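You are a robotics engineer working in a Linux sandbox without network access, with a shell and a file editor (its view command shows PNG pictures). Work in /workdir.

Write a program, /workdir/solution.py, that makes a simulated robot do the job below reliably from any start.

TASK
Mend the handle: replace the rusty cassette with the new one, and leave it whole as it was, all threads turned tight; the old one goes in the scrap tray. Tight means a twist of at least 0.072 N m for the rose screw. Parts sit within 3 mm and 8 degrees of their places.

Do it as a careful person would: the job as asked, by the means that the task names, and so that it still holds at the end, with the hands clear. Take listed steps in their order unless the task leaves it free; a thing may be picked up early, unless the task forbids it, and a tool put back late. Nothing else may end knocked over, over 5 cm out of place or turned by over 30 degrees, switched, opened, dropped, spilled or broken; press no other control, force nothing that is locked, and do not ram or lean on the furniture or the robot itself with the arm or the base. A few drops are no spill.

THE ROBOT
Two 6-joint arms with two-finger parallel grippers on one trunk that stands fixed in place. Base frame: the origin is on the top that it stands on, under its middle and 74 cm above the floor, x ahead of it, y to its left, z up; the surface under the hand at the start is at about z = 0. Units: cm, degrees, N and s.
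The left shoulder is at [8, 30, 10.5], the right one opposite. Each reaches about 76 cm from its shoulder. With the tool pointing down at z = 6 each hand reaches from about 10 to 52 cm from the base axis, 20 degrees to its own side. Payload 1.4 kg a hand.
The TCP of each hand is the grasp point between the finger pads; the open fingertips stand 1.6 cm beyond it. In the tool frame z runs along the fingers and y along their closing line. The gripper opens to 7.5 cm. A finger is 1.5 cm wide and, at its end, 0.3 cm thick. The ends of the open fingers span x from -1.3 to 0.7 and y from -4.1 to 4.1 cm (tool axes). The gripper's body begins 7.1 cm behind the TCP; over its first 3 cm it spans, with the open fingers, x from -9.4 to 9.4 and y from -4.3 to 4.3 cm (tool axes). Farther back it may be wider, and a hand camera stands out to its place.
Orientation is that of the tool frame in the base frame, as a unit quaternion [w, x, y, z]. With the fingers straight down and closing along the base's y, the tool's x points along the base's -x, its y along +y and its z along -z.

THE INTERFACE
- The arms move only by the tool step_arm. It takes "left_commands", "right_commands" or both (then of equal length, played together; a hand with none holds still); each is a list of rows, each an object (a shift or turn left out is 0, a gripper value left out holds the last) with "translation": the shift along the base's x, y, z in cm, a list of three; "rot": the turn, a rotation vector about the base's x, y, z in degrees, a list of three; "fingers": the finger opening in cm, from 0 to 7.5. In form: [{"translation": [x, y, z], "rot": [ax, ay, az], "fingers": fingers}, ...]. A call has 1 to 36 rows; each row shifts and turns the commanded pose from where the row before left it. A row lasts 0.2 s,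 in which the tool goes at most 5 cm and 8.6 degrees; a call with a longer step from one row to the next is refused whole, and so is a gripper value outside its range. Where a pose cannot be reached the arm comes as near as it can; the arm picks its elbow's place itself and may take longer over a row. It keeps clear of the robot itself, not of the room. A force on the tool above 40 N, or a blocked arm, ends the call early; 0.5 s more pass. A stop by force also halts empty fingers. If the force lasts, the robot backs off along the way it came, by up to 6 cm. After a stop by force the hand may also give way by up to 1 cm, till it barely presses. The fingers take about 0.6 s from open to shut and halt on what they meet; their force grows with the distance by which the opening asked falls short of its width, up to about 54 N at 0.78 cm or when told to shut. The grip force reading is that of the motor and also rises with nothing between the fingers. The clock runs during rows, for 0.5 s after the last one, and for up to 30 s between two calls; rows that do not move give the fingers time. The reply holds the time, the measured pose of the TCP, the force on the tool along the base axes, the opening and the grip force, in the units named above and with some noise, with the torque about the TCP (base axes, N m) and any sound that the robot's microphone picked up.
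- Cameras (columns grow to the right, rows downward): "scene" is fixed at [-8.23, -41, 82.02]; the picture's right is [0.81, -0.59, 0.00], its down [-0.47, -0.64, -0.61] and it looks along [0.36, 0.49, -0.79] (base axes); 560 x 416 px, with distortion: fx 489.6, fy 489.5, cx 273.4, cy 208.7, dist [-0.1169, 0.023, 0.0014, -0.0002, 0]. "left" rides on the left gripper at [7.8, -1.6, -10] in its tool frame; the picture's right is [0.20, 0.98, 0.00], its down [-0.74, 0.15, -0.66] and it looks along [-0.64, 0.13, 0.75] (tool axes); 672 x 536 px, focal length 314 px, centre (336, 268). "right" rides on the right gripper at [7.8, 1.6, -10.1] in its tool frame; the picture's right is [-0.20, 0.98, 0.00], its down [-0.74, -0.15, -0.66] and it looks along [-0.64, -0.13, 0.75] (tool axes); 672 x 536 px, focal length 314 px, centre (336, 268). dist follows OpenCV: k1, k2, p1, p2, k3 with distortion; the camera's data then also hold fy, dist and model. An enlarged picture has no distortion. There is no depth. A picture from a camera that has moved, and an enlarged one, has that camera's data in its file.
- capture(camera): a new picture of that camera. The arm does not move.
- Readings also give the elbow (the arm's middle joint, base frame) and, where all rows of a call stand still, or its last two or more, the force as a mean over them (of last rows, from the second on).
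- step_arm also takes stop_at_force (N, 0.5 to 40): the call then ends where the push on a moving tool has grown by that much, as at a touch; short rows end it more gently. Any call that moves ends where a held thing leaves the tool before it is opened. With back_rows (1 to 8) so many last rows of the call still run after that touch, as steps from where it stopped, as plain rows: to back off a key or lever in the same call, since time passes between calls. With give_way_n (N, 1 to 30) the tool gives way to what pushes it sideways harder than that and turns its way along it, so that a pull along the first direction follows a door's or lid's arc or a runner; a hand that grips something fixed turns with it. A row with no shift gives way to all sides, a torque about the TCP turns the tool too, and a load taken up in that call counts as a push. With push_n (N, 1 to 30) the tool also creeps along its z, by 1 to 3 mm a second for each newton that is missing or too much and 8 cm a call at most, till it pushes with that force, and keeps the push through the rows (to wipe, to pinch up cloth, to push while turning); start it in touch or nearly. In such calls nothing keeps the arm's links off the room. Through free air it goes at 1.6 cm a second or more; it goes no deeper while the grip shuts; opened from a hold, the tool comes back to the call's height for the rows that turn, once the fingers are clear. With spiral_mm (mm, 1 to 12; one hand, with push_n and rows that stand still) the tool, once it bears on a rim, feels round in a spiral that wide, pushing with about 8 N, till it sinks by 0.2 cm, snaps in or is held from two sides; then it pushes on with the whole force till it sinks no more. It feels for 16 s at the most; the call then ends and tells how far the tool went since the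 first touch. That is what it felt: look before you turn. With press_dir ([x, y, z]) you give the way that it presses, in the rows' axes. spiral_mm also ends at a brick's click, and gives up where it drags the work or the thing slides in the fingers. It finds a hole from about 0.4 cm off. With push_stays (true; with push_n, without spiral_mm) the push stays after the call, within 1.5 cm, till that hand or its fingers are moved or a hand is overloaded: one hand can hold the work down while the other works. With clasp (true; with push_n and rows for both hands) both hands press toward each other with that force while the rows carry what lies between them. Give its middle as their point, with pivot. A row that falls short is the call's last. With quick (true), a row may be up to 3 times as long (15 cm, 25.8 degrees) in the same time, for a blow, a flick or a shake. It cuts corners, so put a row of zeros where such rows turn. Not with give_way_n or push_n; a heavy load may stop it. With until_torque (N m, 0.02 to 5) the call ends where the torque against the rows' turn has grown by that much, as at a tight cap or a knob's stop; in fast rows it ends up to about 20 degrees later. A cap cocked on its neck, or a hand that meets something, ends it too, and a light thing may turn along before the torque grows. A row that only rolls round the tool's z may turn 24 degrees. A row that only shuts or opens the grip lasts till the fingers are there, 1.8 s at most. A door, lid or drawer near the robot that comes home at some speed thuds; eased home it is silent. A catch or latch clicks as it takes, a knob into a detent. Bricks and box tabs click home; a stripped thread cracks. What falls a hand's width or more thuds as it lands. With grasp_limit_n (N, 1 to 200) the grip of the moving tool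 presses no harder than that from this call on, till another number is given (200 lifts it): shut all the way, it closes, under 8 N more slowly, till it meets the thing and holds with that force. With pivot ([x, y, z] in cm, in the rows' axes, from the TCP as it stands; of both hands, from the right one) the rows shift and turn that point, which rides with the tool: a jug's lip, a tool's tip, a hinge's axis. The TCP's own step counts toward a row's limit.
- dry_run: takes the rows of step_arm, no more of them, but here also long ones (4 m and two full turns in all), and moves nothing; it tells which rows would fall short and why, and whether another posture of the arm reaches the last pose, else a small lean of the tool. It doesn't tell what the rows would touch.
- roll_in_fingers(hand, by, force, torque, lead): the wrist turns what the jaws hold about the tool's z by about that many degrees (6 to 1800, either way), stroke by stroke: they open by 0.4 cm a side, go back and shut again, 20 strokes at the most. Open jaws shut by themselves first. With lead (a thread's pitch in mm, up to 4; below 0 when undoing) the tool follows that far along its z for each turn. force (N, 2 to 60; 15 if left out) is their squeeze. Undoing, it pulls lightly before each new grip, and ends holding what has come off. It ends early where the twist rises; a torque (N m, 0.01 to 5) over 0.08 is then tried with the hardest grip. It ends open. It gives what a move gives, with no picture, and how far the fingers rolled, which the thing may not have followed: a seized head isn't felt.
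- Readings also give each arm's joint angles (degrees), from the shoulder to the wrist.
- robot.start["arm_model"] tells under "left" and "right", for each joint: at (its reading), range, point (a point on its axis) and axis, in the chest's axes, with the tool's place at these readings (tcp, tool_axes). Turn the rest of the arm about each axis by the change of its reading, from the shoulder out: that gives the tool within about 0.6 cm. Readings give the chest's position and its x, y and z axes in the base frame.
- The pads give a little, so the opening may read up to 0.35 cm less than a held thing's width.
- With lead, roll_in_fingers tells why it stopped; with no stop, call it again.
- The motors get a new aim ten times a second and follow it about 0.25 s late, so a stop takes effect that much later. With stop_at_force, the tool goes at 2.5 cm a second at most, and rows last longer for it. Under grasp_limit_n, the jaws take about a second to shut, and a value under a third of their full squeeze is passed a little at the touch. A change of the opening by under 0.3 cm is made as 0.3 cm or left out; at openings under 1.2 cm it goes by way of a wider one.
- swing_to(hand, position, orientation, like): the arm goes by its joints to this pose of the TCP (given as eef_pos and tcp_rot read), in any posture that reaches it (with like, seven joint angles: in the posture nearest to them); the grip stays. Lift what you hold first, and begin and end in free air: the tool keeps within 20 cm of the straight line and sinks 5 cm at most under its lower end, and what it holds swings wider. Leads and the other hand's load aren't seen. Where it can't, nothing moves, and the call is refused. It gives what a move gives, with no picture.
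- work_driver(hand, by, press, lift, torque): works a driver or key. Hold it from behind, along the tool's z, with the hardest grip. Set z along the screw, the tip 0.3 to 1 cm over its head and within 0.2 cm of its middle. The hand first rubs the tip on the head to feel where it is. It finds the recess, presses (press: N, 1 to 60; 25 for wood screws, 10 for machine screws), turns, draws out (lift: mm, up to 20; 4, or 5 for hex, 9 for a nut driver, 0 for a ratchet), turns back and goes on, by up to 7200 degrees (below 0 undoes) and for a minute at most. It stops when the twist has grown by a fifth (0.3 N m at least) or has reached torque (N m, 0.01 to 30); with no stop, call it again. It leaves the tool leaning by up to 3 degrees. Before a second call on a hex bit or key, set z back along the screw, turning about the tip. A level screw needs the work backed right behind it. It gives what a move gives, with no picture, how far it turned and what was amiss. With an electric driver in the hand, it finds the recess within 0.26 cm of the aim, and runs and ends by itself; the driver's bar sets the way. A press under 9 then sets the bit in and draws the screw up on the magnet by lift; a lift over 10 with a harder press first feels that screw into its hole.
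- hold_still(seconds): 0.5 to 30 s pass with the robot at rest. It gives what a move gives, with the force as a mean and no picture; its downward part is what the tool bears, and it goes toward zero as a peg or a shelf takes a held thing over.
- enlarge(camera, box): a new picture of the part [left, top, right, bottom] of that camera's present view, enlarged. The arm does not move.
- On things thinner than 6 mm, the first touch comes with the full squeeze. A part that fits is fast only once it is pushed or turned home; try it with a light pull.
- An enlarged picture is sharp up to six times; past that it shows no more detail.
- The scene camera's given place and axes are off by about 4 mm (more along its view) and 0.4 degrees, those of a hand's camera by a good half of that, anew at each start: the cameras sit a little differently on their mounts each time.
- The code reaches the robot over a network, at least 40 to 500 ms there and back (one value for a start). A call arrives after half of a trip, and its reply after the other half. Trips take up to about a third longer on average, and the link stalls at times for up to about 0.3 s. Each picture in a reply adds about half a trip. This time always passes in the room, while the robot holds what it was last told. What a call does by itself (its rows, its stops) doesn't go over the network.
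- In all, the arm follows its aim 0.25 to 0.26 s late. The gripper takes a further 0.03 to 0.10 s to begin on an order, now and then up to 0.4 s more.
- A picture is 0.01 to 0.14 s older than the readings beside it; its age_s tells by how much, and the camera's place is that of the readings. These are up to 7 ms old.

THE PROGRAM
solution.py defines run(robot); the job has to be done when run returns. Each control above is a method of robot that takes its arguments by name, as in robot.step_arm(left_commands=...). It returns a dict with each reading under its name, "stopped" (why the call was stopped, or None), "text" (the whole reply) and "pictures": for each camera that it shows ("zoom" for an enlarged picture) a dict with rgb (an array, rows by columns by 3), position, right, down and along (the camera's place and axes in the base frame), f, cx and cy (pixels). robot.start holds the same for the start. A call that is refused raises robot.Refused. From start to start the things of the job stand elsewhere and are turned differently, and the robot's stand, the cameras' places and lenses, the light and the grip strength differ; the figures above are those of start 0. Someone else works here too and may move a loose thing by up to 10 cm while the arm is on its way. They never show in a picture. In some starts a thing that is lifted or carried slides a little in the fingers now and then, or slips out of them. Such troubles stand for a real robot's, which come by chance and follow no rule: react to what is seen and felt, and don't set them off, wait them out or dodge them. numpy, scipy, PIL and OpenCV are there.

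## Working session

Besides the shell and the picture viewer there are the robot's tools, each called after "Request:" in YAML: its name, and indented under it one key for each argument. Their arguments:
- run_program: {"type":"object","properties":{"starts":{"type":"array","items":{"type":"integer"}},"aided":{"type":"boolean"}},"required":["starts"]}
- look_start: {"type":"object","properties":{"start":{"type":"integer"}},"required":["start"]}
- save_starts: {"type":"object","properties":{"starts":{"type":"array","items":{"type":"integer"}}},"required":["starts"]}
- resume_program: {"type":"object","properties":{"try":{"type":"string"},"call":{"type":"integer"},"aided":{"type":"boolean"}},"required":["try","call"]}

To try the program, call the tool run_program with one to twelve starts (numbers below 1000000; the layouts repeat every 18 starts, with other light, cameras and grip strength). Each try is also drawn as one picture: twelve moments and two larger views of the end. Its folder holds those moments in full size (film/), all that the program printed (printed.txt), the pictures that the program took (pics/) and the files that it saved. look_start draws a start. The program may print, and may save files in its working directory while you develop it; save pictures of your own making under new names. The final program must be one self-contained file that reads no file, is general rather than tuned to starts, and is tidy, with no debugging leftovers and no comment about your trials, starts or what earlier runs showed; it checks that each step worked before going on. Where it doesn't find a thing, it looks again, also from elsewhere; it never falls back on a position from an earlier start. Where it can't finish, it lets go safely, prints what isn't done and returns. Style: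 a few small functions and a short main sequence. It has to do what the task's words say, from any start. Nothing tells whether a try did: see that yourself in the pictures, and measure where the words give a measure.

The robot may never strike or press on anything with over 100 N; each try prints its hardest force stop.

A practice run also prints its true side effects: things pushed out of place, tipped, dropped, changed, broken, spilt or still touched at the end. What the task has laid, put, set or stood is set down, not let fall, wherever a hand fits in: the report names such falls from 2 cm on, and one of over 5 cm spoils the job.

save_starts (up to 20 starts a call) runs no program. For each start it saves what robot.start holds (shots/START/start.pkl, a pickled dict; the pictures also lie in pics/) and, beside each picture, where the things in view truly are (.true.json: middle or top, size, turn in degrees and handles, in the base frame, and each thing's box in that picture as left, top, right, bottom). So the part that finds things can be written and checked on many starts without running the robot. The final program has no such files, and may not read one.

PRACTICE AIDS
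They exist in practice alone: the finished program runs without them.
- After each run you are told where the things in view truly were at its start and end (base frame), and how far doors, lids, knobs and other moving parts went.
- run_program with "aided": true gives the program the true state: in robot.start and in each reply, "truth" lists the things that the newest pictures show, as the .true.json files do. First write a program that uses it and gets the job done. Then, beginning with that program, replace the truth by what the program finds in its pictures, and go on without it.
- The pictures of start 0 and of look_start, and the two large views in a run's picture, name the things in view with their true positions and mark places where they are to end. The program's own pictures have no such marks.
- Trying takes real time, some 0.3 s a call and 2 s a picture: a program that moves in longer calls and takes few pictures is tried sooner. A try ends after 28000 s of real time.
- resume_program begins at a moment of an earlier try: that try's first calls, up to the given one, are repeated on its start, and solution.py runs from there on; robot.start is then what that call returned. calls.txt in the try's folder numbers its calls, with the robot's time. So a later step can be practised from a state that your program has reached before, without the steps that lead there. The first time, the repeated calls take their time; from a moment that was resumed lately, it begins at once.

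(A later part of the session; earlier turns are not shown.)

```bash
cd /workdir && wc -l src/*.py && cat build.sh
```

```text
  122 src/1_geo.py
  151 src/2_see.py
  348 src/2_shape.py
  286 src/3_hand.py
  742 src/4_job.py
   75 src/dev.py
    8 src/dev_end.py
 1732 total
if [ "$1" = final ]; then cat src/[1-4]_*.py | grep -v '#DEV$' > solution.py; else cat src/[1-4]_*.py src/dev.py $@ src/dev_end.py > solution.py; fi
python3 -m py_compile solution.py
```

```bash
cd /workdir && cat src/4_job.py
```

```text
# ---------------------------------------------------------------- the things

# Table, door, latch, tabs, screw stand and spindle.
FIXED = [(np.eye(4), *solid) for solid in [
    (0, 0, 0, 0, 200, -.4), (-7, 7, -6, 15, 0, DOOR_TOP - .4), (-1.5, 1.5, -7.6, -6, 0, 3), (-9.4, 9.4, 3, 6, 0, 1),
    (7.5, 14.5, -15.5, -12.5, .3, 1.9), (-.4, .4, -.4, .4, 0, SPINDLE_TOP)]]
FINGER = np.array([[x, thick * side, z] for z, thick, back, front in [
    (1.6, .35, -.6, .6), (.4, .6, -1.5, .7), (-1, 1.1, -2.8, 1), (-2.5, 1.8, -4, 1.5), (-4, 2.5, -5, 2)]
    for x in np.linspace(back, front, 5) for side in (0, 1)])
BODY = grid(np.linspace(-9.4, 9.4, 20), np.linspace(-4.3, 4.3, 9), [-7.1])
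CAMERA = np.array([7.8, 0, -10])
LIGHT, NARROW, WIDE = .65, 1.45, 3   # openings round a screw: a light grip, between strokes, and at first
ABOVE_SCREW = PLATE_TOP + 1.3   # the fingertips' height between two strokes
SLIPS = [pose([0, 0, out]) @ about(np.array([0, 0, 1.2]), [0, tip, 0])   # how a part may have moved in the fingers
         for out in (0, .4, .8, 1.2) for tip in (0, -6, 6, -12, 12, -20, 20)]
SPINDLE_PLAY = .035         # of the plate, each way
HEAD = .87                  # a screw head's width
PUSH = .4                   # aimed so far beyond its play, the plate lies against the spindle
PLAY_OPEN = 1.4             # the fingers come round a part with so much to spare


def near(A, B, period, within=.3):
    """Whether two poses are the same, to so much on the spindle and twice that elsewhere."""
    return (norm((A - B)[:3, 3]) < within * (1 if on_spindle(B) else 3)
            and abs(wrap(yaw_of(A) - yaw_of(B), period)) < (8 if on_spindle(B) else 16))


def hand_points(opening):
    finger = FINGER + [0, opening / 2, 0]
    return np.r_[finger, finger * [1, -1, 1], BODY]


def clear(points, solids, margin=.25):
    return not any(((outside(apply(inv(T), points), *box) < radius + margin) & (points[:, 2] < top + .05)).any()
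                   for T, *box, radius, top in solids)


def workable(tool):
    """Whether the fingers point down and close on the level, more or less."""
    return tool[2, 2] < -.6 and abs(tool[2, 1]) < .6


def way_out(T):
    """How far a part at T has to go straight up to be free."""
    return SPINDLE_TOP + .4 - T[2, 3] if on_spindle(T) else 3


def grasps(part, T):
    """The tool's poses in the frame of a part at T, in groups by their lean: from above, then from its side or back."""
    for lean in (0, 7, 14, 21, 28) + (-14, -28, 45, -45) * int(tilt_of(T) > 10):
        tips = [0, 0, part.tip + .55 * np.sin(np.radians(abs(lean)))]
        yield [pose(tips, down(yaw, lean)) @ pose([0, 0, -TIP]) for yaw in part.yaws]
    for lean in (90, 70, 110, 135, 180) * int(tilt_of(T) > 45):
        yield [pose([0, 0, min(1.2, part.height / 2)], down(yaw, lean * way)) @ pose([0, 0, .4 - TIP])
               for yaw in ((0, 180) if any(part.box) else part.yaws) for way in (1, -1)]
    for lean in (0, 14, 28) * any(part.box):    # by the bar
        yield [pose([0, y, 3.33], rot([0, roll, 0]) @ down(yaw, lean)) @ pose([0, 0, .3 - TIP])
               for y in (4.5, 7.5) for roll in (0, 90, 180, 270) for yaw in part.yaws]


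def rolled(part, places, roll):
    """The places on the door with the part rolled over by so much, either way and about any of its diameters."""
    body, turns = np.concatenate(part.bodies), [flat(0, 0, 0, -yaw) for yaw in ((0,) if any(part.box) else part.yaws)]
    for place, way, turn in product(places, (1, -1), turns):
        T = place @ about(np.array([0, 0, part.height - .7]), [0, way * roll, 0]) @ turn
        points = apply(T, body)
        yield raised(T, DOOR_TOP - points[outside(points, -7.5, 7.5, -6, 15) == 0, 2].min())


def spots(places, z, yaws=range(0, 360, 30)):
    return [flat(x, y, z, yaw) for x, y in places for yaw in yaws]


def corners():
    """Places on the door's corners where the plate's screws hang free on both sides."""
    inward = np.sign(DOOR.mean(0) - DOOR)
    return [flat(*(corner + .56 * way), heading(way) + turn) for corner, way in zip(DOOR, inward) for turn in (0, 180)]


def hanging(view, T):
    """How far each screw in the plate at T hangs from the middle of its hole."""
    return np.array(screw_heads(view, T, TIGHT_TOP - DOOR_TOP - 1))[:, :2]


def line_up(offsets):
    """The push, tilt and turn of the plate that bring its screws over their threads, and how far they still miss."""
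    (x, y), mean = offsets[0] - offsets[1], offsets.mean(0)
    yaw, corner = np.clip(np.degrees(x / np.ptp(SCREWS)), -3, 3), np.where(mean > 0, -1, 1)
    tips = mean + corner * SPINDLE_PLAY * (1 - abs(yaw) / 6)
    swing = np.clip(tips, -.022, .022)
    miss = abs(tips - swing) + np.abs([x - np.radians(yaw) * np.ptp(SCREWS), y]) / 2
    return nudge(np.r_[PUSH * corner, 0, np.degrees(swing[::-1] / 2.1) * [-1, 1], yaw]), norm(miss)


def retried(work):
    """Lets work on a screw begin anew from above when it fails."""
    def tries(job, *args):
        for _ in range(3):
            try:
                return work(job, *args)
            except Failed as trouble:
                print(f"A screw: {trouble}.")
                job.hand.grip(max(job.hand.width, NARROW))
                job.hand.rise(11)
        raise Failed("a screw could not be turned")
    return tries


# ---------------------------------------------------------------- the work

class Job:
    def __init__(self, robot):
        self.robot = robot
        self.hands = [Hand(robot, side) for side in ("left", "right")]
        self.hand = self.hands[1]   # the one at work
        self.load = None        # the part that it was last to move
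        self.held = None        # that part's pose in the tool's frame while it is held
        *self.parts, self.tray = handle_parts()
        self.lever, self.cover, self.plate, self.rusty, self.new = self.parts
        for part in self.parts[:4]:
            part.T = part.mounted()[0]
        self.origin = None      # of the door's frame
        self.level = None       # the height at which the fingertips touch the plate
        self.sighted = None     # the yaw at a screw for which the hand's errors are known
        self.tried = []         # poses of the tool that something was in the way of
        self.view = None        # the last close look

    # ---- hands

    def use(self, hand):
        if hand is not self.hand:
            self.hand.stand_aside()
        self.hand = hand

    def use_nearest(self, point):
        if self.held is None:
            self.use(min(self.hands, key=lambda hand: norm(point - hand.base[:2]) - 8 * (hand is self.hand)))

    def withdraw(self):
        """Sets down what is still held, lets go and takes the hand away."""
        if self.held is not None:
            with suppress(Failed):
                self.park(self.load)
        hand = self.hand
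        if self.held is not None:
            hand.move(raised(hand.tool, -hand.tool[2, 3]), speed=.4, stop_at_force=8)
        hand.grip(min(7.5, hand.width + .7))
        with suppress(Failed):
            hand.rise(TRAVEL)
            hand.stand_aside()

    def look_at(self, point, turn=0, short=2):
        """Takes the hand to where its camera looks down on the point."""
        hand = self.hand
        towards = np.r_[min(point[0], 12), point[1]] - hand.base[:2]
        spot = hand.base[:2] + unit(towards) * np.clip(norm(towards) - short, 15, 44)
        hand.travel(pose([*spot, 15], down(heading(towards) + turn, 8)))

    # ---- finding things

    def survey(self):
        """Finds the door, and lets each hand learn its errors by it."""
        scene = View(self.robot.start["pictures"]["scene"])
        self.origin = match_door(scene, grid(np.arange(15, 45, .7), np.arange(-35, 25, .7), [0], [0]))[:3, 3]
        print("door", self.origin, true_things("rose cover"))  #DEV
        for hand in self.hands:
            hand.origin = self.origin
        for hand in self.hands:
            self.use(hand)
            hand.grip(7.5)
            seen, tips = 0, [side for side in (1, -1) if not hand.sight_tip(side)]
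            for turn, short in ((0, 4), (45, 2), (-45, 2), (20, 8), (-20, 0), (0, 10)):
                self.look_at([0, 4.5], turn, short)
                seen += hand.sight_door(first=not seen)
                tips = [side for side in tips if not hand.sight_tip(side)]
                if seen >= 3 and not tips:
                    break
            print("   tips left", tips, hand.error[MOUNT])  #DEV
            if not seen:
                raise Failed(f"the {hand.side} hand does not see the door")

    def close_look(self, part, T, others=(), reach=1, turn=10, least=.47):
        """The part's pose near T, or near one of the other guesses, by an enlarged picture; or None."""
        self.view = view = self.hand.zoom(apply(T, np.concatenate(part.bodies)), reach + .3)
        found = part.measure(view, chain([T], others), reach, turn, least)
        report(self, part, view, T, found)  #DEV
        return found

    def confirm(self, part, T, reach, least):
        """Tells whether a close look shows the part near T, and not another of its size. Notes its pose."""
        T, view = self.close_look(part, T, (), reach, 90, least), self.hand.wide
        if T is None or any(other.likeness(view, T) > part.likeness(view, T) + .2
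                            for other in self.parts if abs(other.radius - part.radius) < .2):
            return False
        part.T = T
        return True

    def spot(self, part, least=.47):
        """Looks for the part from where the hand is. Tells whether it was found, lying level or as it lay."""
        view, known = self.hand.look(), part.T is not None
        report(self, part, view, None, None)  #DEV
        guesses = part.likely(view, resting(part, self.origin, yaw_of(part.T) if known else 0))
        if known:
            guesses = [T for T in (part.T, *part.mounted()[:1]) if view.shows(view.project(T[:3, 3]))] + guesses
        return any(self.confirm(part, T, 1.2, least) for T in guesses)

    def walk_round(self, part, point, rounds=2):
        """Looks down on the point from three sides. Tells whether the part was found, however it lies."""
        hand, views = self.hand, []
        for turn in (-60, 60, 0):
            self.look_at(point + (5 - part.middle[1]) * rot([0, 0, heading(point - hand.base[:2]) + turn])[:2, 0], turn)
            hand.sight_door()
            views.append(hand.wide)
            report(self, part, views[-1], None, None)  #DEV
        seeds = [T for view in views for T in part.likely(view, resting(part, self.origin))]
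        T = part.tumbled(views, seeds + spots(point + grid([-3, 0, 3], [-3, 0, 3]), DOOR_TOP, [0]))
        print("ROUND", part.name, None if T is None else (apply(T, part.middle).round(1).tolist(), round(tilt_of(T))), round(part.score, 2), [((np.array(c) - spindle()).round(1).tolist(), t) for c, _, t in true_things(NAMES.get(part.name, part.name))] if TRUTH.get("start") else "")  #DEV
        if T is None:
            return False
        middle = apply(T, part.middle)[:2]
        if norm(middle - point) > 5 and rounds > 1:
            return self.walk_round(part, middle, rounds - 1)
        return self.confirm(part, T, .6, .47)

    def find(self, part, fallen=False):
        """Looks for the part where it was or seems to be, then all over the table."""
        scene = View(self.robot.capture(camera="scene")["pictures"]["scene"])
        scene.T = pose(-self.origin) @ scene.T
        hints = [apply(T, part.middle * fallen)[:2] for T in (part.T, *part.likely(scene, resting(part, self.origin))[:1])
                 if T is not None]
        table = grid([16, 28, 40], np.arange(-40, 40, 14)) - self.origin[:2]
        for point in hints + sorted(table, key=lambda point: norm(point - (hints + [0])[0])):
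            with suppress(Failed):
                self.use_nearest(point)
                self.look_at(point)
                self.hand.sight_door()
                if (self.spot(part, .85) or self.walk_round(part, point)) if fallen else self.spot(part):
                    return
        raise Failed(f"the {part.name} cannot be found")

    def locate(self, part):
        T = self.close_look(part, part.T)
        if T is None:
            raise Failed("it is not where it was")
        part.T = T

    def see_held(self, part):
        """Notes how the part truly sits in the fingers."""
        first, *others = (self.hand.tool @ slip @ self.held for slip in SLIPS)
        T = self.close_look(part, first, others, .25, least=.57)
        if T is not None:
            self.held = inv(self.hand.tool) @ T

    # ---- planning

    def others(self, part):
        return [other for other in self.parts if other is not part and other.T is not None]

    def solids(self, part):
        """What stands in the way of a hand that moves the part."""
        pole = (pose(-self.origin), 0, 0, 0, 0, 5.5, 99)
        walls = [] if self.tray.T is None else [(self.tray.T, *box, .1, self.tray.height) for box in (
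            (-6, 6, 5, 5), (-6, 6, -5, -5), (6, 6, -5, 5), (-6, -6, -5, 5))]
        return FIXED + [pole] + walls + [other.solid() for other in self.others(part)]

    def parking(self, part):
        """The free places on the door at which the part can be left."""
        if part is self.lever:
            places = spots([(-5.6, -8), (5.6, -8)], .8, [0])
        elif part is self.plate:
            places = corners()
        else:
            places = spots([(4, 7), (-4, 7), (0, 11.8)], DOOR_TOP, range(0, 360, 30))
        body = part.band(-9, 0, .4)
        for room in (5, 2, 0):  # for the hand that takes the new cassette
            solids = [(other.T, *other.box, other.radius + room * (other is self.new), 99)
                      for other in self.others(part) if not on_spindle(other.T)]
            if free := [place for place in places if clear(apply(place, body), solids, .5)]:
                return free
        raise Failed("there is no room for it")

    def cost(self, hand, tool):
        """The effort of a pose of the tool, which is more where it closes aslant or was tried in vain."""
        in_vain = sum(norm((tool - tried)[:3, 3]) < 1 and norm(tool[:, 0] - tried[:, 0]) < .4 for tried in self.tried)
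        return hand.effort(tool) + 6 * in_vain + 20 * (abs(tool[2, 1]) > .33)

    def usable(self, hand, part, T, G, spare=1):
        """Whether the hand, with the grasp G, can take the part up from T or leave it there."""
        tool = T @ G
        farther = pose(spare * np.r_[unit(tool[:2, 3] - hand.base[:2]), 0]) @ tool
        lift = TRAVEL - tool[2, 3] if part is self.plate and spare > 0 else way_out(T)
        return (workable(tool) and (tilt_of(G) > 145 and norm(G[:2, 3]) < 2 or not on_spindle(T))
                and clear(apply(tool, hand_points(2 * part.radius + PLAY_OPEN)), self.solids(part), .3 * spare)
                and norm(apply(tool, CAMERA)[:2] - hand.base[:2]) > 9 + spare
                and all(hand.reaches(each, 5 + 4 * spare) for each in (tool, raised(farther, lift))))
< truncated lines 296-449 >
...):
        hand = self.hand
        print("   to", place[:3, 3], round(yaw_of(place)), "yaw", round(yaw_of(place @ inv(self.held))), TRUTH.get("t"), "call", TRUTH.get("n"))  #DEV
        self.carry(part, raised(place, way_out(place) + .5) @ inv(self.held))
        hand.sight_door()
        if part is self.rusty and place[2, 3] < DOOR_TOP:
            place = pose(self.tray_shift()) @ place
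        self.see_held(part)
        goal = place @ inv(self.held)
        if not self.holds(part) or not self.usable(hand, part, place, inv(self.held), spare=-.5):
            raise Failed("it has slid in the fingers")
        hand.settle(raised(goal, way_out(place) - .1 if on_spindle(place) else 2), .05)
        if part is self.plate and on_spindle(place):
            goal = self.lower_screws(place)
        if part.snaps and on_spindle(place):
            self.snap_home(goal)
        else:
            self.lower(goal, .25 if on_spindle(place) else .8, beyond=.2)
            hand.move(raised(goal, max(0, (hand.tool - goal)[2, 3])))
        part.T, self.held = place, None
        hand.grip(min(7.5, 2 * part.radius + PLAY_OPEN))
        hand.move(raised(goal, way_out(place)))
        self.locate(part)
        if part is self.plate and on_spindle(place) and not all(self.stands(LOOSE_TOP)):
            raise Askew("a screw has missed its thread")

    def lift_screws(self):
        """Lifts the plate level and in a corner of its play, so that it takes both screws up in a known place."""
        hand = self.hand
        self.see_held(self.plate)
        seen = hand.tool @ self.held
        goal = flat(*seen[:3, 3], 180 * round(yaw_of(seen) / 180)) @ pose([PUSH, PUSH, .22]) @ inv(self.held)
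        hand.move(goal)
        hand.turn_to(goal)
        screws(hand, "lift", True)  #DEV
        hand.move(raised(goal, 1.2), speed=.65)

    def lower_screws(self, place):
        """Lowers the plate in a corner of its play till its screws are in. Gives the tool's goal."""
        hand = self.hand
        self.lower(raised(place, 3) @ inv(self.held), .3)
        for height in (1.9, 1.15):
            self.see_held(self.plate)
            trim, miss = line_up(hanging(self.view, hand.tool @ self.held))
            print("   OWN", *(1000 * hanging(self.view, hand.tool @ self.held)).round(), "trim", trim[:2, 3], rotvec(trim[:3, :3]), "miss", round(miss, 3))  #DEV
            if not miss < .033:
                raise Askew("its screws do not hang right")
            goal = place @ trim @ inv(self.held)
            self.lower(raised(goal, height), .3)
            hand.turn_to(goal)
        self.close_look(self.plate, hand.tool @ self.held); dump("last", hand, hand.look(), goal=goal, held=self.held); screws(hand, "drop", True)  #DEV
        hand.move(raised(goal, .18), speed=1)
        dump("down", hand, hand.look(), goal=goal, held=self.held)  #DEV
        return goal

    def tray_shift(self):
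        """How far the tray under the hand is from where it was taken to be."""
        expected = self.tray.T
        found = self.close_look(self.tray, expected)
        if found is not None:
            self.tray.T = found
        elif not self.spot(self.tray):
            self.find(self.tray)
            raise Failed("the tray was not under it")
        if not near(self.tray.T, expected, 180, .7):
            raise Failed("the tray has moved")
        return (self.tray.T - expected)[:3, 3]

    def snap_home(self, goal):
        """Presses harder and harder till the part is heard to snap."""
        hand = self.hand
        hand.heard = ""
        self.lower(goal, .8, beyond=.2)
        for depth in np.arange(1, 3, .3):
            pressed = hand.move(raised(goal, -depth), speed=.2)
            print("   pressed", hand.force, (hand.tool - goal)[:3, 3], hand.width)  #DEV
            if "snap" in hand.heard or not pressed:
                break
        hand.move(raised(hand.tool, .1))
        if "snap" not in hand.heard:
            raise Failed("it does not snap home")

    # ---- screws

    def centre_screws(self):
        """Sees to it that the screws hang rightly in the parked plate."""
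        gap = .3
        for attempt in range(12):
            self.find(self.plate)
            offsets = hanging(self.view, self.plate.T)
            print("   HANG", *(1000 * offsets).round(), round(line_up(offsets)[1], 3))  #DEV
            if line_up(offsets)[1] < .025:
                return
            if not any(near(self.plate.T, corner, 180, .13) for corner in corners()):
                self.park(self.plate)
            else:   # a head that is not seen leans far over, in an unknown way
                offsets = np.where(np.isnan(offsets), rot([0, 0, 90 * attempt])[0, :2], offsets)
                worse = norm(offsets * [1, 2], axis=1).argmax()
                with suppress(Failed):
                    gap = self.push_screw(worse, offsets[worse], gap)
        raise Failed("the screws do not hang rightly in the plate")

    def push_screw(self, index, offset, gap):
        """Closes the fingers farther and farther, so high over the plate, till one has pushed the head into place.

        Gives the gap for the next time: more if they dragged the plate, and less if they missed the head."""
        plate, way, wide = self.plate, -unit(offset), WIDE + 2 * norm(offset)
        spot = [*[0, SCREWS[index]] + .3 * way, plate.height + gap + TIP]
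        ways = [(hand, pose(spot, down(heading(way) + turn))) for hand in self.hands for turn in (90, -90)]
        ways = [(hand, G) for hand, G in ways if hand.reaches(plate.T @ G)
                and clear(apply(plate.T @ G, hand_points(wide)), self.solids(plate))]
        if not ways:
            raise Failed("no hand reaches the screw")
        hand, G = min(ways, key=lambda way: way[0].effort(plate.T @ way[1]) - 3 * (way[0] is self.hand))
        self.use(hand)
        hand.travel(raised(plate.T @ G, 2), fingers=wide)
        hand.sight_door()
        self.locate(plate)
        hand.settle(flat(*plate.T[:3, 3] + [0, 0, .6], yaw_of(plate.T)) @ G)
        self.locate(plate)
        hand.settle(flat(*plate.T[:3, 3], yaw_of(plate.T)) @ G, .05)
        opening, before = HEAD + 2 * (.3 + .1), plate.T
        for _ in range(8):
            hand.step([{"fingers": each} for each in np.arange(opening, wide, .35)[::-1]] + [{}, {"fingers": wide}, {}])
            self.locate(plate)
            left = -hanging(self.view, plate.T)[index] @ way
            print("   pushed", round(opening, 2), round(left, 3), hanging(self.view, plate.T)[index], (inv(plate.T @ G) @ hand.tool)[:3, 3])  #DEV
            dragged = norm((plate.T - before)[:2, 3]) > .16
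            if dragged or not left > .015:
                break
            opening = max(opening - 1.8 * left, HEAD + .1)
        hand.rise(hand.tool[2, 3] + 2)
        return gap + .07 * dragged - .07 * (opening == HEAD + .1 and left > norm(offset) / 2 and not dragged)

    def choose_stroke(self, y):
        """Takes the hand that can turn farthest at the screw. Gives the yaws of its stroke to the left."""
        def stroke(hand):
            runs = groupby(range(-88, 89, 8), lambda yaw: hand.reaches(at_screw(y * 1.4, yaw, ABOVE_SCREW)))
            return max((list(run) for reached, run in runs if reached), key=len, default=[])

        self.use(max(self.hands, key=lambda hand: len(stroke(hand)) + 2 * (hand is self.hand)))
        yaws = stroke(self.hand)
        if len(yaws) < 6:
            raise Failed("no hand reaches the screws")
        return steps(yaws[0], yaws[-1])

    def feel_plate(self, y, yaw):
        """Lowers the fingers round the screw till they touch the plate."""
        hand, self.level, self.sighted = self.hand, np.inf, None
        hand.travel(at_screw(y, yaw, SPINDLE_TOP + 1.5), fingers=WIDE)
        hand.sight_door()
        way = [hand.within_reach(at_screw(y, yaw, z)) for z in (SPINDLE_TOP + .3, 7.6)]
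        hand.follow(way, speed=.5, stop_at_force=10)
        hand.settle(way[-1], .05)
        hand.move(at_screw(y, yaw, PLATE_TOP + .4), speed=.3, stop_at_force=8)
        for force in (4, 4, 6, 9):
            hand.move(at_screw(y, yaw, PLATE_TOP - .5), speed=.1, stop_at_force=force)
            print("   touch", hand.force, hand.tool[:3, 3])  #DEV
            self.level = min(self.level, hand.tool[2, 3] - TIP)
            if self.level < PLATE_TOP + .17:
                break
        if abs(self.level - PLATE_TOP) > .33:
            raise Failed("the fingers do not come down round the screw")

    def stroke(self, y, yaws, height, pace=25, grip=0, press=0, **options):
        """Grips the screw so high over the plate and turns it through the yaws. Tells whether it held it."""
        hand, z = self.hand, self.level + height
        self.roll_back(y, yaws[0])
        if self.sighted != yaws[0]:
            hand.sight_door()
            hand.settle(at_screw(y, yaws[0], ABOVE_SCREW))
        rows = hand.rows([at_screw(y, yaws[0], z)], .8) + [{}, {}, {"fingers": grip}]
        turn = [at_screw(y, yaw, z - press) for yaw in yaws[1:]]
        if pace > 8:
            hand.step(rows + hand.rows(turn, turn=pace) + [{}], quick=True)
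        elif hand.step(rows + [{}]):
            hand.step(hand.rows(turn, turn=pace) + [{}], **options)
        print("    ", (hand.tool - at_screw(y, 0, z))[:3, 3], round(z, 2), hand.force, hand.twist, hand.width, TRUTH["t"])  #DEV
        if max(.55, grip + .06) < hand.width < 1:
            self.sighted = yaws[0]
            return True
        self.sighted, self.level = None, max(self.level - .15, PLATE_TOP - .1)  # the tips may have been too high
        return False

    def roll_back(self, y, yaw):
        """Lets go and turns to the yaw, above the screw and away from the spindle."""
        hand = self.hand
        yaws, goal = steps(wrap(yaw_of(hand.tool) - 90 * np.sign(y)), yaw), at_screw(y, yaw, ABOVE_SCREW)
        rows = [{"fingers": max(hand.width, NARROW)}] + hand.rows([at_screw(y * 1.05, yaws[0], ABOVE_SCREW)]) + [{}]
        rows += hand.rows([at_screw(y * 1.4, yaw, ABOVE_SCREW) for yaw in yaws[1:]], turn=25)
        hand.step(rows + hand.rows([goal]) + [{"fingers": NARROW}], quick=True)
        print("  | back", (hand.tool - goal)[:3, 3], hand.force, end="")  #DEV
        if norm((hand.tool - goal)[:3, 3]) > .2 or abs((inv(goal) @ hand.tool)[1, 3]) > .12:
            hand.settle(goal, .1)

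    def spin(self, y, yaws, out, turns):
        """Turns a screw that stands out by so many turns. After a missed grip it starts from square on.

        One that comes free is held lightly and pressed down, so that it stays in the mouth of its thread."""
        way, misses = np.sign(yaws[-1] - yaws[0]), 0
        while turns > 0:
            stroke = yaws[np.argmax(abs(yaws) < 52):] if out < .3 or misses else yaws
            care = dict(grip=LIGHT * (out > THREAD - .8), press=.25) if way > 0 and out > .3 else {}
            if self.stroke(y, stroke, np.clip(PITCH * out, 0, .3), **care):
                turns, out, misses = turns - np.ptp(stroke) / 360, out + way * np.ptp(stroke) / 360, 0
            elif (misses := misses + 1) > 2:
                raise Failed("the fingers have lost the screw")

    def leave_screw(self, y, yaws):
        self.roll_back(y, square_on(yaws))
        way = [self.hand.within_reach(at_screw(y * 1.4, square_on(yaws), z)) for z in (7, 10)]
        self.hand.follow(way, stop_at_force=15)

    def stands(self, top):
        """For each screw, whether it is seen upright in its hole with its top at that height."""
        self.use_nearest(np.zeros(2))
        self.hand.travel(pose([-2, 0, 13], down(0)))
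        self.hand.sight_door()
        view = self.hand.zoom([[0, y, top] for y in SCREWS], 1.5)
        dump("heads", self.hand, view, top=top, plate=np.eye(4))  #DEV
        offsets = screw_heads(view, np.eye(4), top)
        print("HEADS", top, offsets); screws(self.hand, "truly", True)  #DEV
        return [norm(offset) < .12 for offset in offsets]

    @retried
    def undo(self, y, out=0):
        yaws = self.choose_stroke(y)
        print("SCREW", y, self.hand.side, yaws[0], yaws[-1], TRUTH.get("t"), "call", TRUTH.get("n"))  #DEV
        self.feel_plate(y, square_on(yaws))
        self.spin(y, yaws, out, THREAD + .8 - out)
        self.stroke(y, square_on(yaws, 20) + np.array([5, -20, -20, 20]), .35, pace=8)   # into the thread's mouth
        self.leave_screw(y, yaws)

    @retried
    def tighten(self, y):
        """Runs the screw down, and turns on till the fingers slip."""
        yaws = self.choose_stroke(y)[::-1]
        print("SCREW", y, self.hand.side, yaws[0], yaws[-1], TRUTH.get("t"), "call", TRUTH.get("n"))  #DEV
        self.feel_plate(y, square_on(yaws))
        self.spin(y, yaws, THREAD - .3, THREAD - 1)
        firm, stops = yaws[np.argmax(abs(yaws) < 52):], 0
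        for _ in range(int(4 * 360 / np.ptp(firm))):
            held = self.stroke(y, firm, .05, pace=8, until_torque=1.6 * TIGHT)
            stops = stops + 1 if held and self.hand.stopped else 0
            if stops == 2:
                break
        else:
            raise Failed("the screw does not get tight")
        self.stroke(y, firm[:4], .05, pace=5)
        self.leave_screw(y, yaws)
        if not self.stands(TIGHT_TOP)[SCREWS.index(y)]:
            raise Failed("the screw's head is not down on the plate")


def square_on(yaws, room=12):
    return np.clip(0, yaws.min() + room, yaws.max() - room)


def steps(a, b):
    return np.linspace(a, b, int(abs(b - a) / 24) + 2)


def at_screw(y, yaw, z):
    """The tool with its tips at height z round a screw. At yaw 0 the fingers' slim side faces the spindle."""
    return pose([0, y, z + TIP], down(90 * np.sign(y) + yaw))


def run(robot):
    robot = Spy(robot)  #DEV
    job = Job(robot)
    STATE["job"] = job  #DEV
    plan = [
        ("find the door", job.survey),
        ("find the new cassette", job.find, job.new),
        ("find the scrap tray", job.find, job.tray),
        ("pull off the lever", job.park, job.lever),
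        ("pull off the cover", job.park, job.cover),
        ("undo the first screw", job.undo, SCREWS[0]),
        ("undo the second screw", job.undo, SCREWS[1]),
        ("lift off the plate", job.park, job.plate),
        ("scrap the rusty cassette", job.scrap, job.rusty),
        ("fit the new cassette", job.mount, job.new),
        ("fit the plate", job.mount_plate),
        ("tighten the first screw", job.tighten, SCREWS[0]),
        ("tighten the second screw", job.tighten, SCREWS[1]),
        ("press on the cover", job.mount, job.cover),
        ("press on the lever", job.mount, job.lever)]
    for done, (_, step, *things) in enumerate(plan):
        try:
            step(*things)
        except (Failed, robot.Refused) as trouble:
            print(f"Not done, as {trouble}: " + ", ".join(name for name, *_ in plan[done:]) + ".")
            break
    job.withdraw()
```

```bash
cd /workdir && sed -n 294,452p src/4_job.py
```

```text
                and norm(apply(tool, CAMERA)[:2] - hand.base[:2]) > 9 + spare
                and all(hand.reaches(each, 5 + 4 * spare) for each in (tool, raised(farther, lift))))

    def plans(self, part, T, places):
        """The hands and grasps that can take a part from T to one of the places, the easiest first."""
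        for group in grasps(part, T):
            ways = [(hand, G) for hand, G in product(self.hands, group) if workable(T @ G)]
            for hand, G in sorted(ways, key=lambda way: self.cost(way[0], T @ way[1]) + min(
                    way[0].effort(place @ way[1]) for place in places)):
                if self.usable(hand, part, T, G) and any(self.usable(hand, part, place, G) for place in places):
                    yield hand, G

    def stops(self, part, places):
        """The places; then spots on the door from which a new grip takes the part to one of them, or nearer to upright."""
        yield places
        for spot in self.parking(part):
            if next(self.plans(part, spot, places), None):
                yield [spot]
        for roll in (70, 90, 180) * int(tilt_of(part.T) > 45):
            yield list(rolled(part, self.parking(part), roll))

    def choose_grasp(self, part, places):
        for goals in self.stops(part, places):
            for way in self.plans(part, part.T, goals):
                return way
        raise Failed("no hand can take it where it has to go")

    def choose_place(self, part, places):
        G = inv(self.held)
        for goals in chain(self.stops(part, places), [self.parking(part)]):
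            for place in sorted(goals, key=lambda place: self.cost(self.hand, place @ G)):
                if self.usable(self.hand, part, place, G, spare=0):
                    return place
        raise Failed("the hand cannot put it down anywhere")

    # ---- moving parts

    def bring(self, part, places, within=.3):
        """Takes the part to one of the places(), through whatever happens to it on the way."""
        self.load, self.tried, laid, balks = part, [], False, 0
        for _ in range(12):
            try:
                if self.held is None:
                    if (laid or part is self.new) and any(near(part.T, T, part.period, within) for T in places()):
                        return
                    self.pick(part, places())
                    balks = 0
                if self.held is not None:
                    laid = False
                    self.put(part, self.choose_place(part, places() if balks < 2 else self.parking(part)))
                    laid = True
            except Failed as trouble:
                print(f"The {part.name}: {trouble}.")
                balks += 1
                self.recover(part)
                if isinstance(trouble, Stuck) and part is self.plate:
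                    for y in SCREWS:
                        self.undo(y, THREAD - 2)
        raise Failed(f"the {part.name} could not be moved")

    def park(self, part):
        self.bring(part, lambda: self.parking(part))

    def mount(self, part):
        self.bring(part, part.mounted)

    def mount_plate(self):
        for _ in range(6):
            self.centre_screws()
            try:
                return self.mount(self.plate)
            except Askew as trouble:
                print(f"The plate: {trouble}.")
                self.park(self.plate)
        raise Failed("the screws do not enter their threads")

    def scrap(self, part):
        def places():
            middle = self.tray.T[:2, 3]
            return spots([middle + .8 * unit(hand.base[:2] - middle) for hand in self.hands], .4)

        self.bring(part, places, .7)

    def holds(self, part):
        return self.held is not None and -.5 - any(part.box) < self.hand.width - 2 * part.radius < .5

    def recover(self, part):
        """Comes straight up, and looks for the part unless it is still in the fingers."""
        hand = self.hand
        hand.step([{}] * 4)
        if not self.holds(part):
            if self.held is not None and norm((hand.tool @ self.held - part.T)[:2, 3]) > 2:
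                part.T = at_height(hand.tool @ self.held, DOOR_TOP)
            self.held = None
            hand.grip(min(7.5, 2 * part.radius + PLAY_OPEN))
        hand.rise(11)
        if self.held is None:
            self.find(part, fallen=True)

    def pick(self, part, places):
        """Takes the part up, unless it turns out to lie otherwise than was planned for."""
        hand, G = self.choose_grasp(part, places)
        print("PLAN", part.name, hand.side, "yaw", round(yaw_of(part.T @ G)), "lean", round(180 - tilt_of(G)), TRUTH.get("t"), "call", TRUTH.get("n"))  #DEV
        self.use(hand)
        self.tried.append(part.T @ G)
        hand.travel(raised(part.T @ G, way_out(part.T)), fingers=min(7.5, 2 * part.radius + PLAY_OPEN))
        self.tried.pop()
        hand.sight_door()
        expected = part.T
        self.locate(part)
        if not near(part.T, expected, part.period, .4):
            return
        goal = part.T @ G
        hand.settle(raised(goal, min(way_out(part.T), part.height + .3)), .12)
        self.lower(goal, .45)
        hand.settle(goal)
        hand.grip(0)
        print("   gripped", hand.width, hand.force, (inv(goal) @ hand.tool)[:3, 3])  #DEV
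        self.held = inv(G)
        if not self.holds(part):
            raise Failed("it is not between the fingers")
        if part is self.plate and on_spindle(part.T):
            self.lift_screws()
        for force in (40, 40) if part.snaps else (15, 25):
            if hand.move(raised(goal, way_out(part.T)), speed=.8, stop_at_force=force) or not self.holds(part):
                break
        else:
            hand.move(goal, speed=.4, stop_at_force=8)
            self.held = None
            raise Stuck("it does not come off")
        print("   lifted", hand.width, hand.force, (inv(raised(goal, way_out(part.T))) @ hand.tool)[:3, 3])  #DEV
        if not self.holds(part):
            raise Failed("it has slipped out of the fingers")

    def lower(self, goal, slack, beyond=0):
        """Goes down to the goal. A stop on the way may be the joints' friction, so it tries again."""
        for force in (8, 8, 12):
            self.hand.move(raised(goal, -beyond), speed=.4, stop_at_force=force)
            print("   lowered", self.hand.force, (self.hand.tool - goal)[:3, 3], rotvec(self.hand.tool[:3, :3] @ goal[:3, :3].T))  #DEV
            if (self.hand.tool - goal)[2, 3] < slack:
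                return
        self.tried.append(goal)
        raise Failed("something is in the way down")

    def carry(self, part, goal):
        """Takes the held part to the tool's goal slowly and low, so that it cannot fall far."""
        hand, solids = self.hand, self.solids(part) + [(np.eye(4), 0, 0, 0, 0, 200, DOOR_TOP)]
        points = np.r_[hand_points(hand.width), apply(self.held, part.underside())]
        way = hand.way(hand.tool, goal, 2)
        heights = [next((z for z in np.arange(5, TRAVEL, .3) if clear(apply(at_height(T, z - .7), points), solids, .6)), TRAVEL)
                   for T in way]
        print("   carry", np.array(heights))  #DEV
        goals = [hand.hover(T, z) for T, z in zip(way, ndimage.maximum_filter1d(heights, 3))]
        hand.go(hand.rows(goals + [hand.within_reach(goal)], 1.5))

    def put(self, part, place):
        hand = self.hand
        print("   to", place[:3, 3], round(yaw_of(place)), "yaw", round(yaw_of(place @ inv(self.held))), TRUTH.get("t"), "call", TRUTH.get("n"))  #DEV
        self.carry(part, raised(place, way_out(place) + .5) @ inv(self.held))
```

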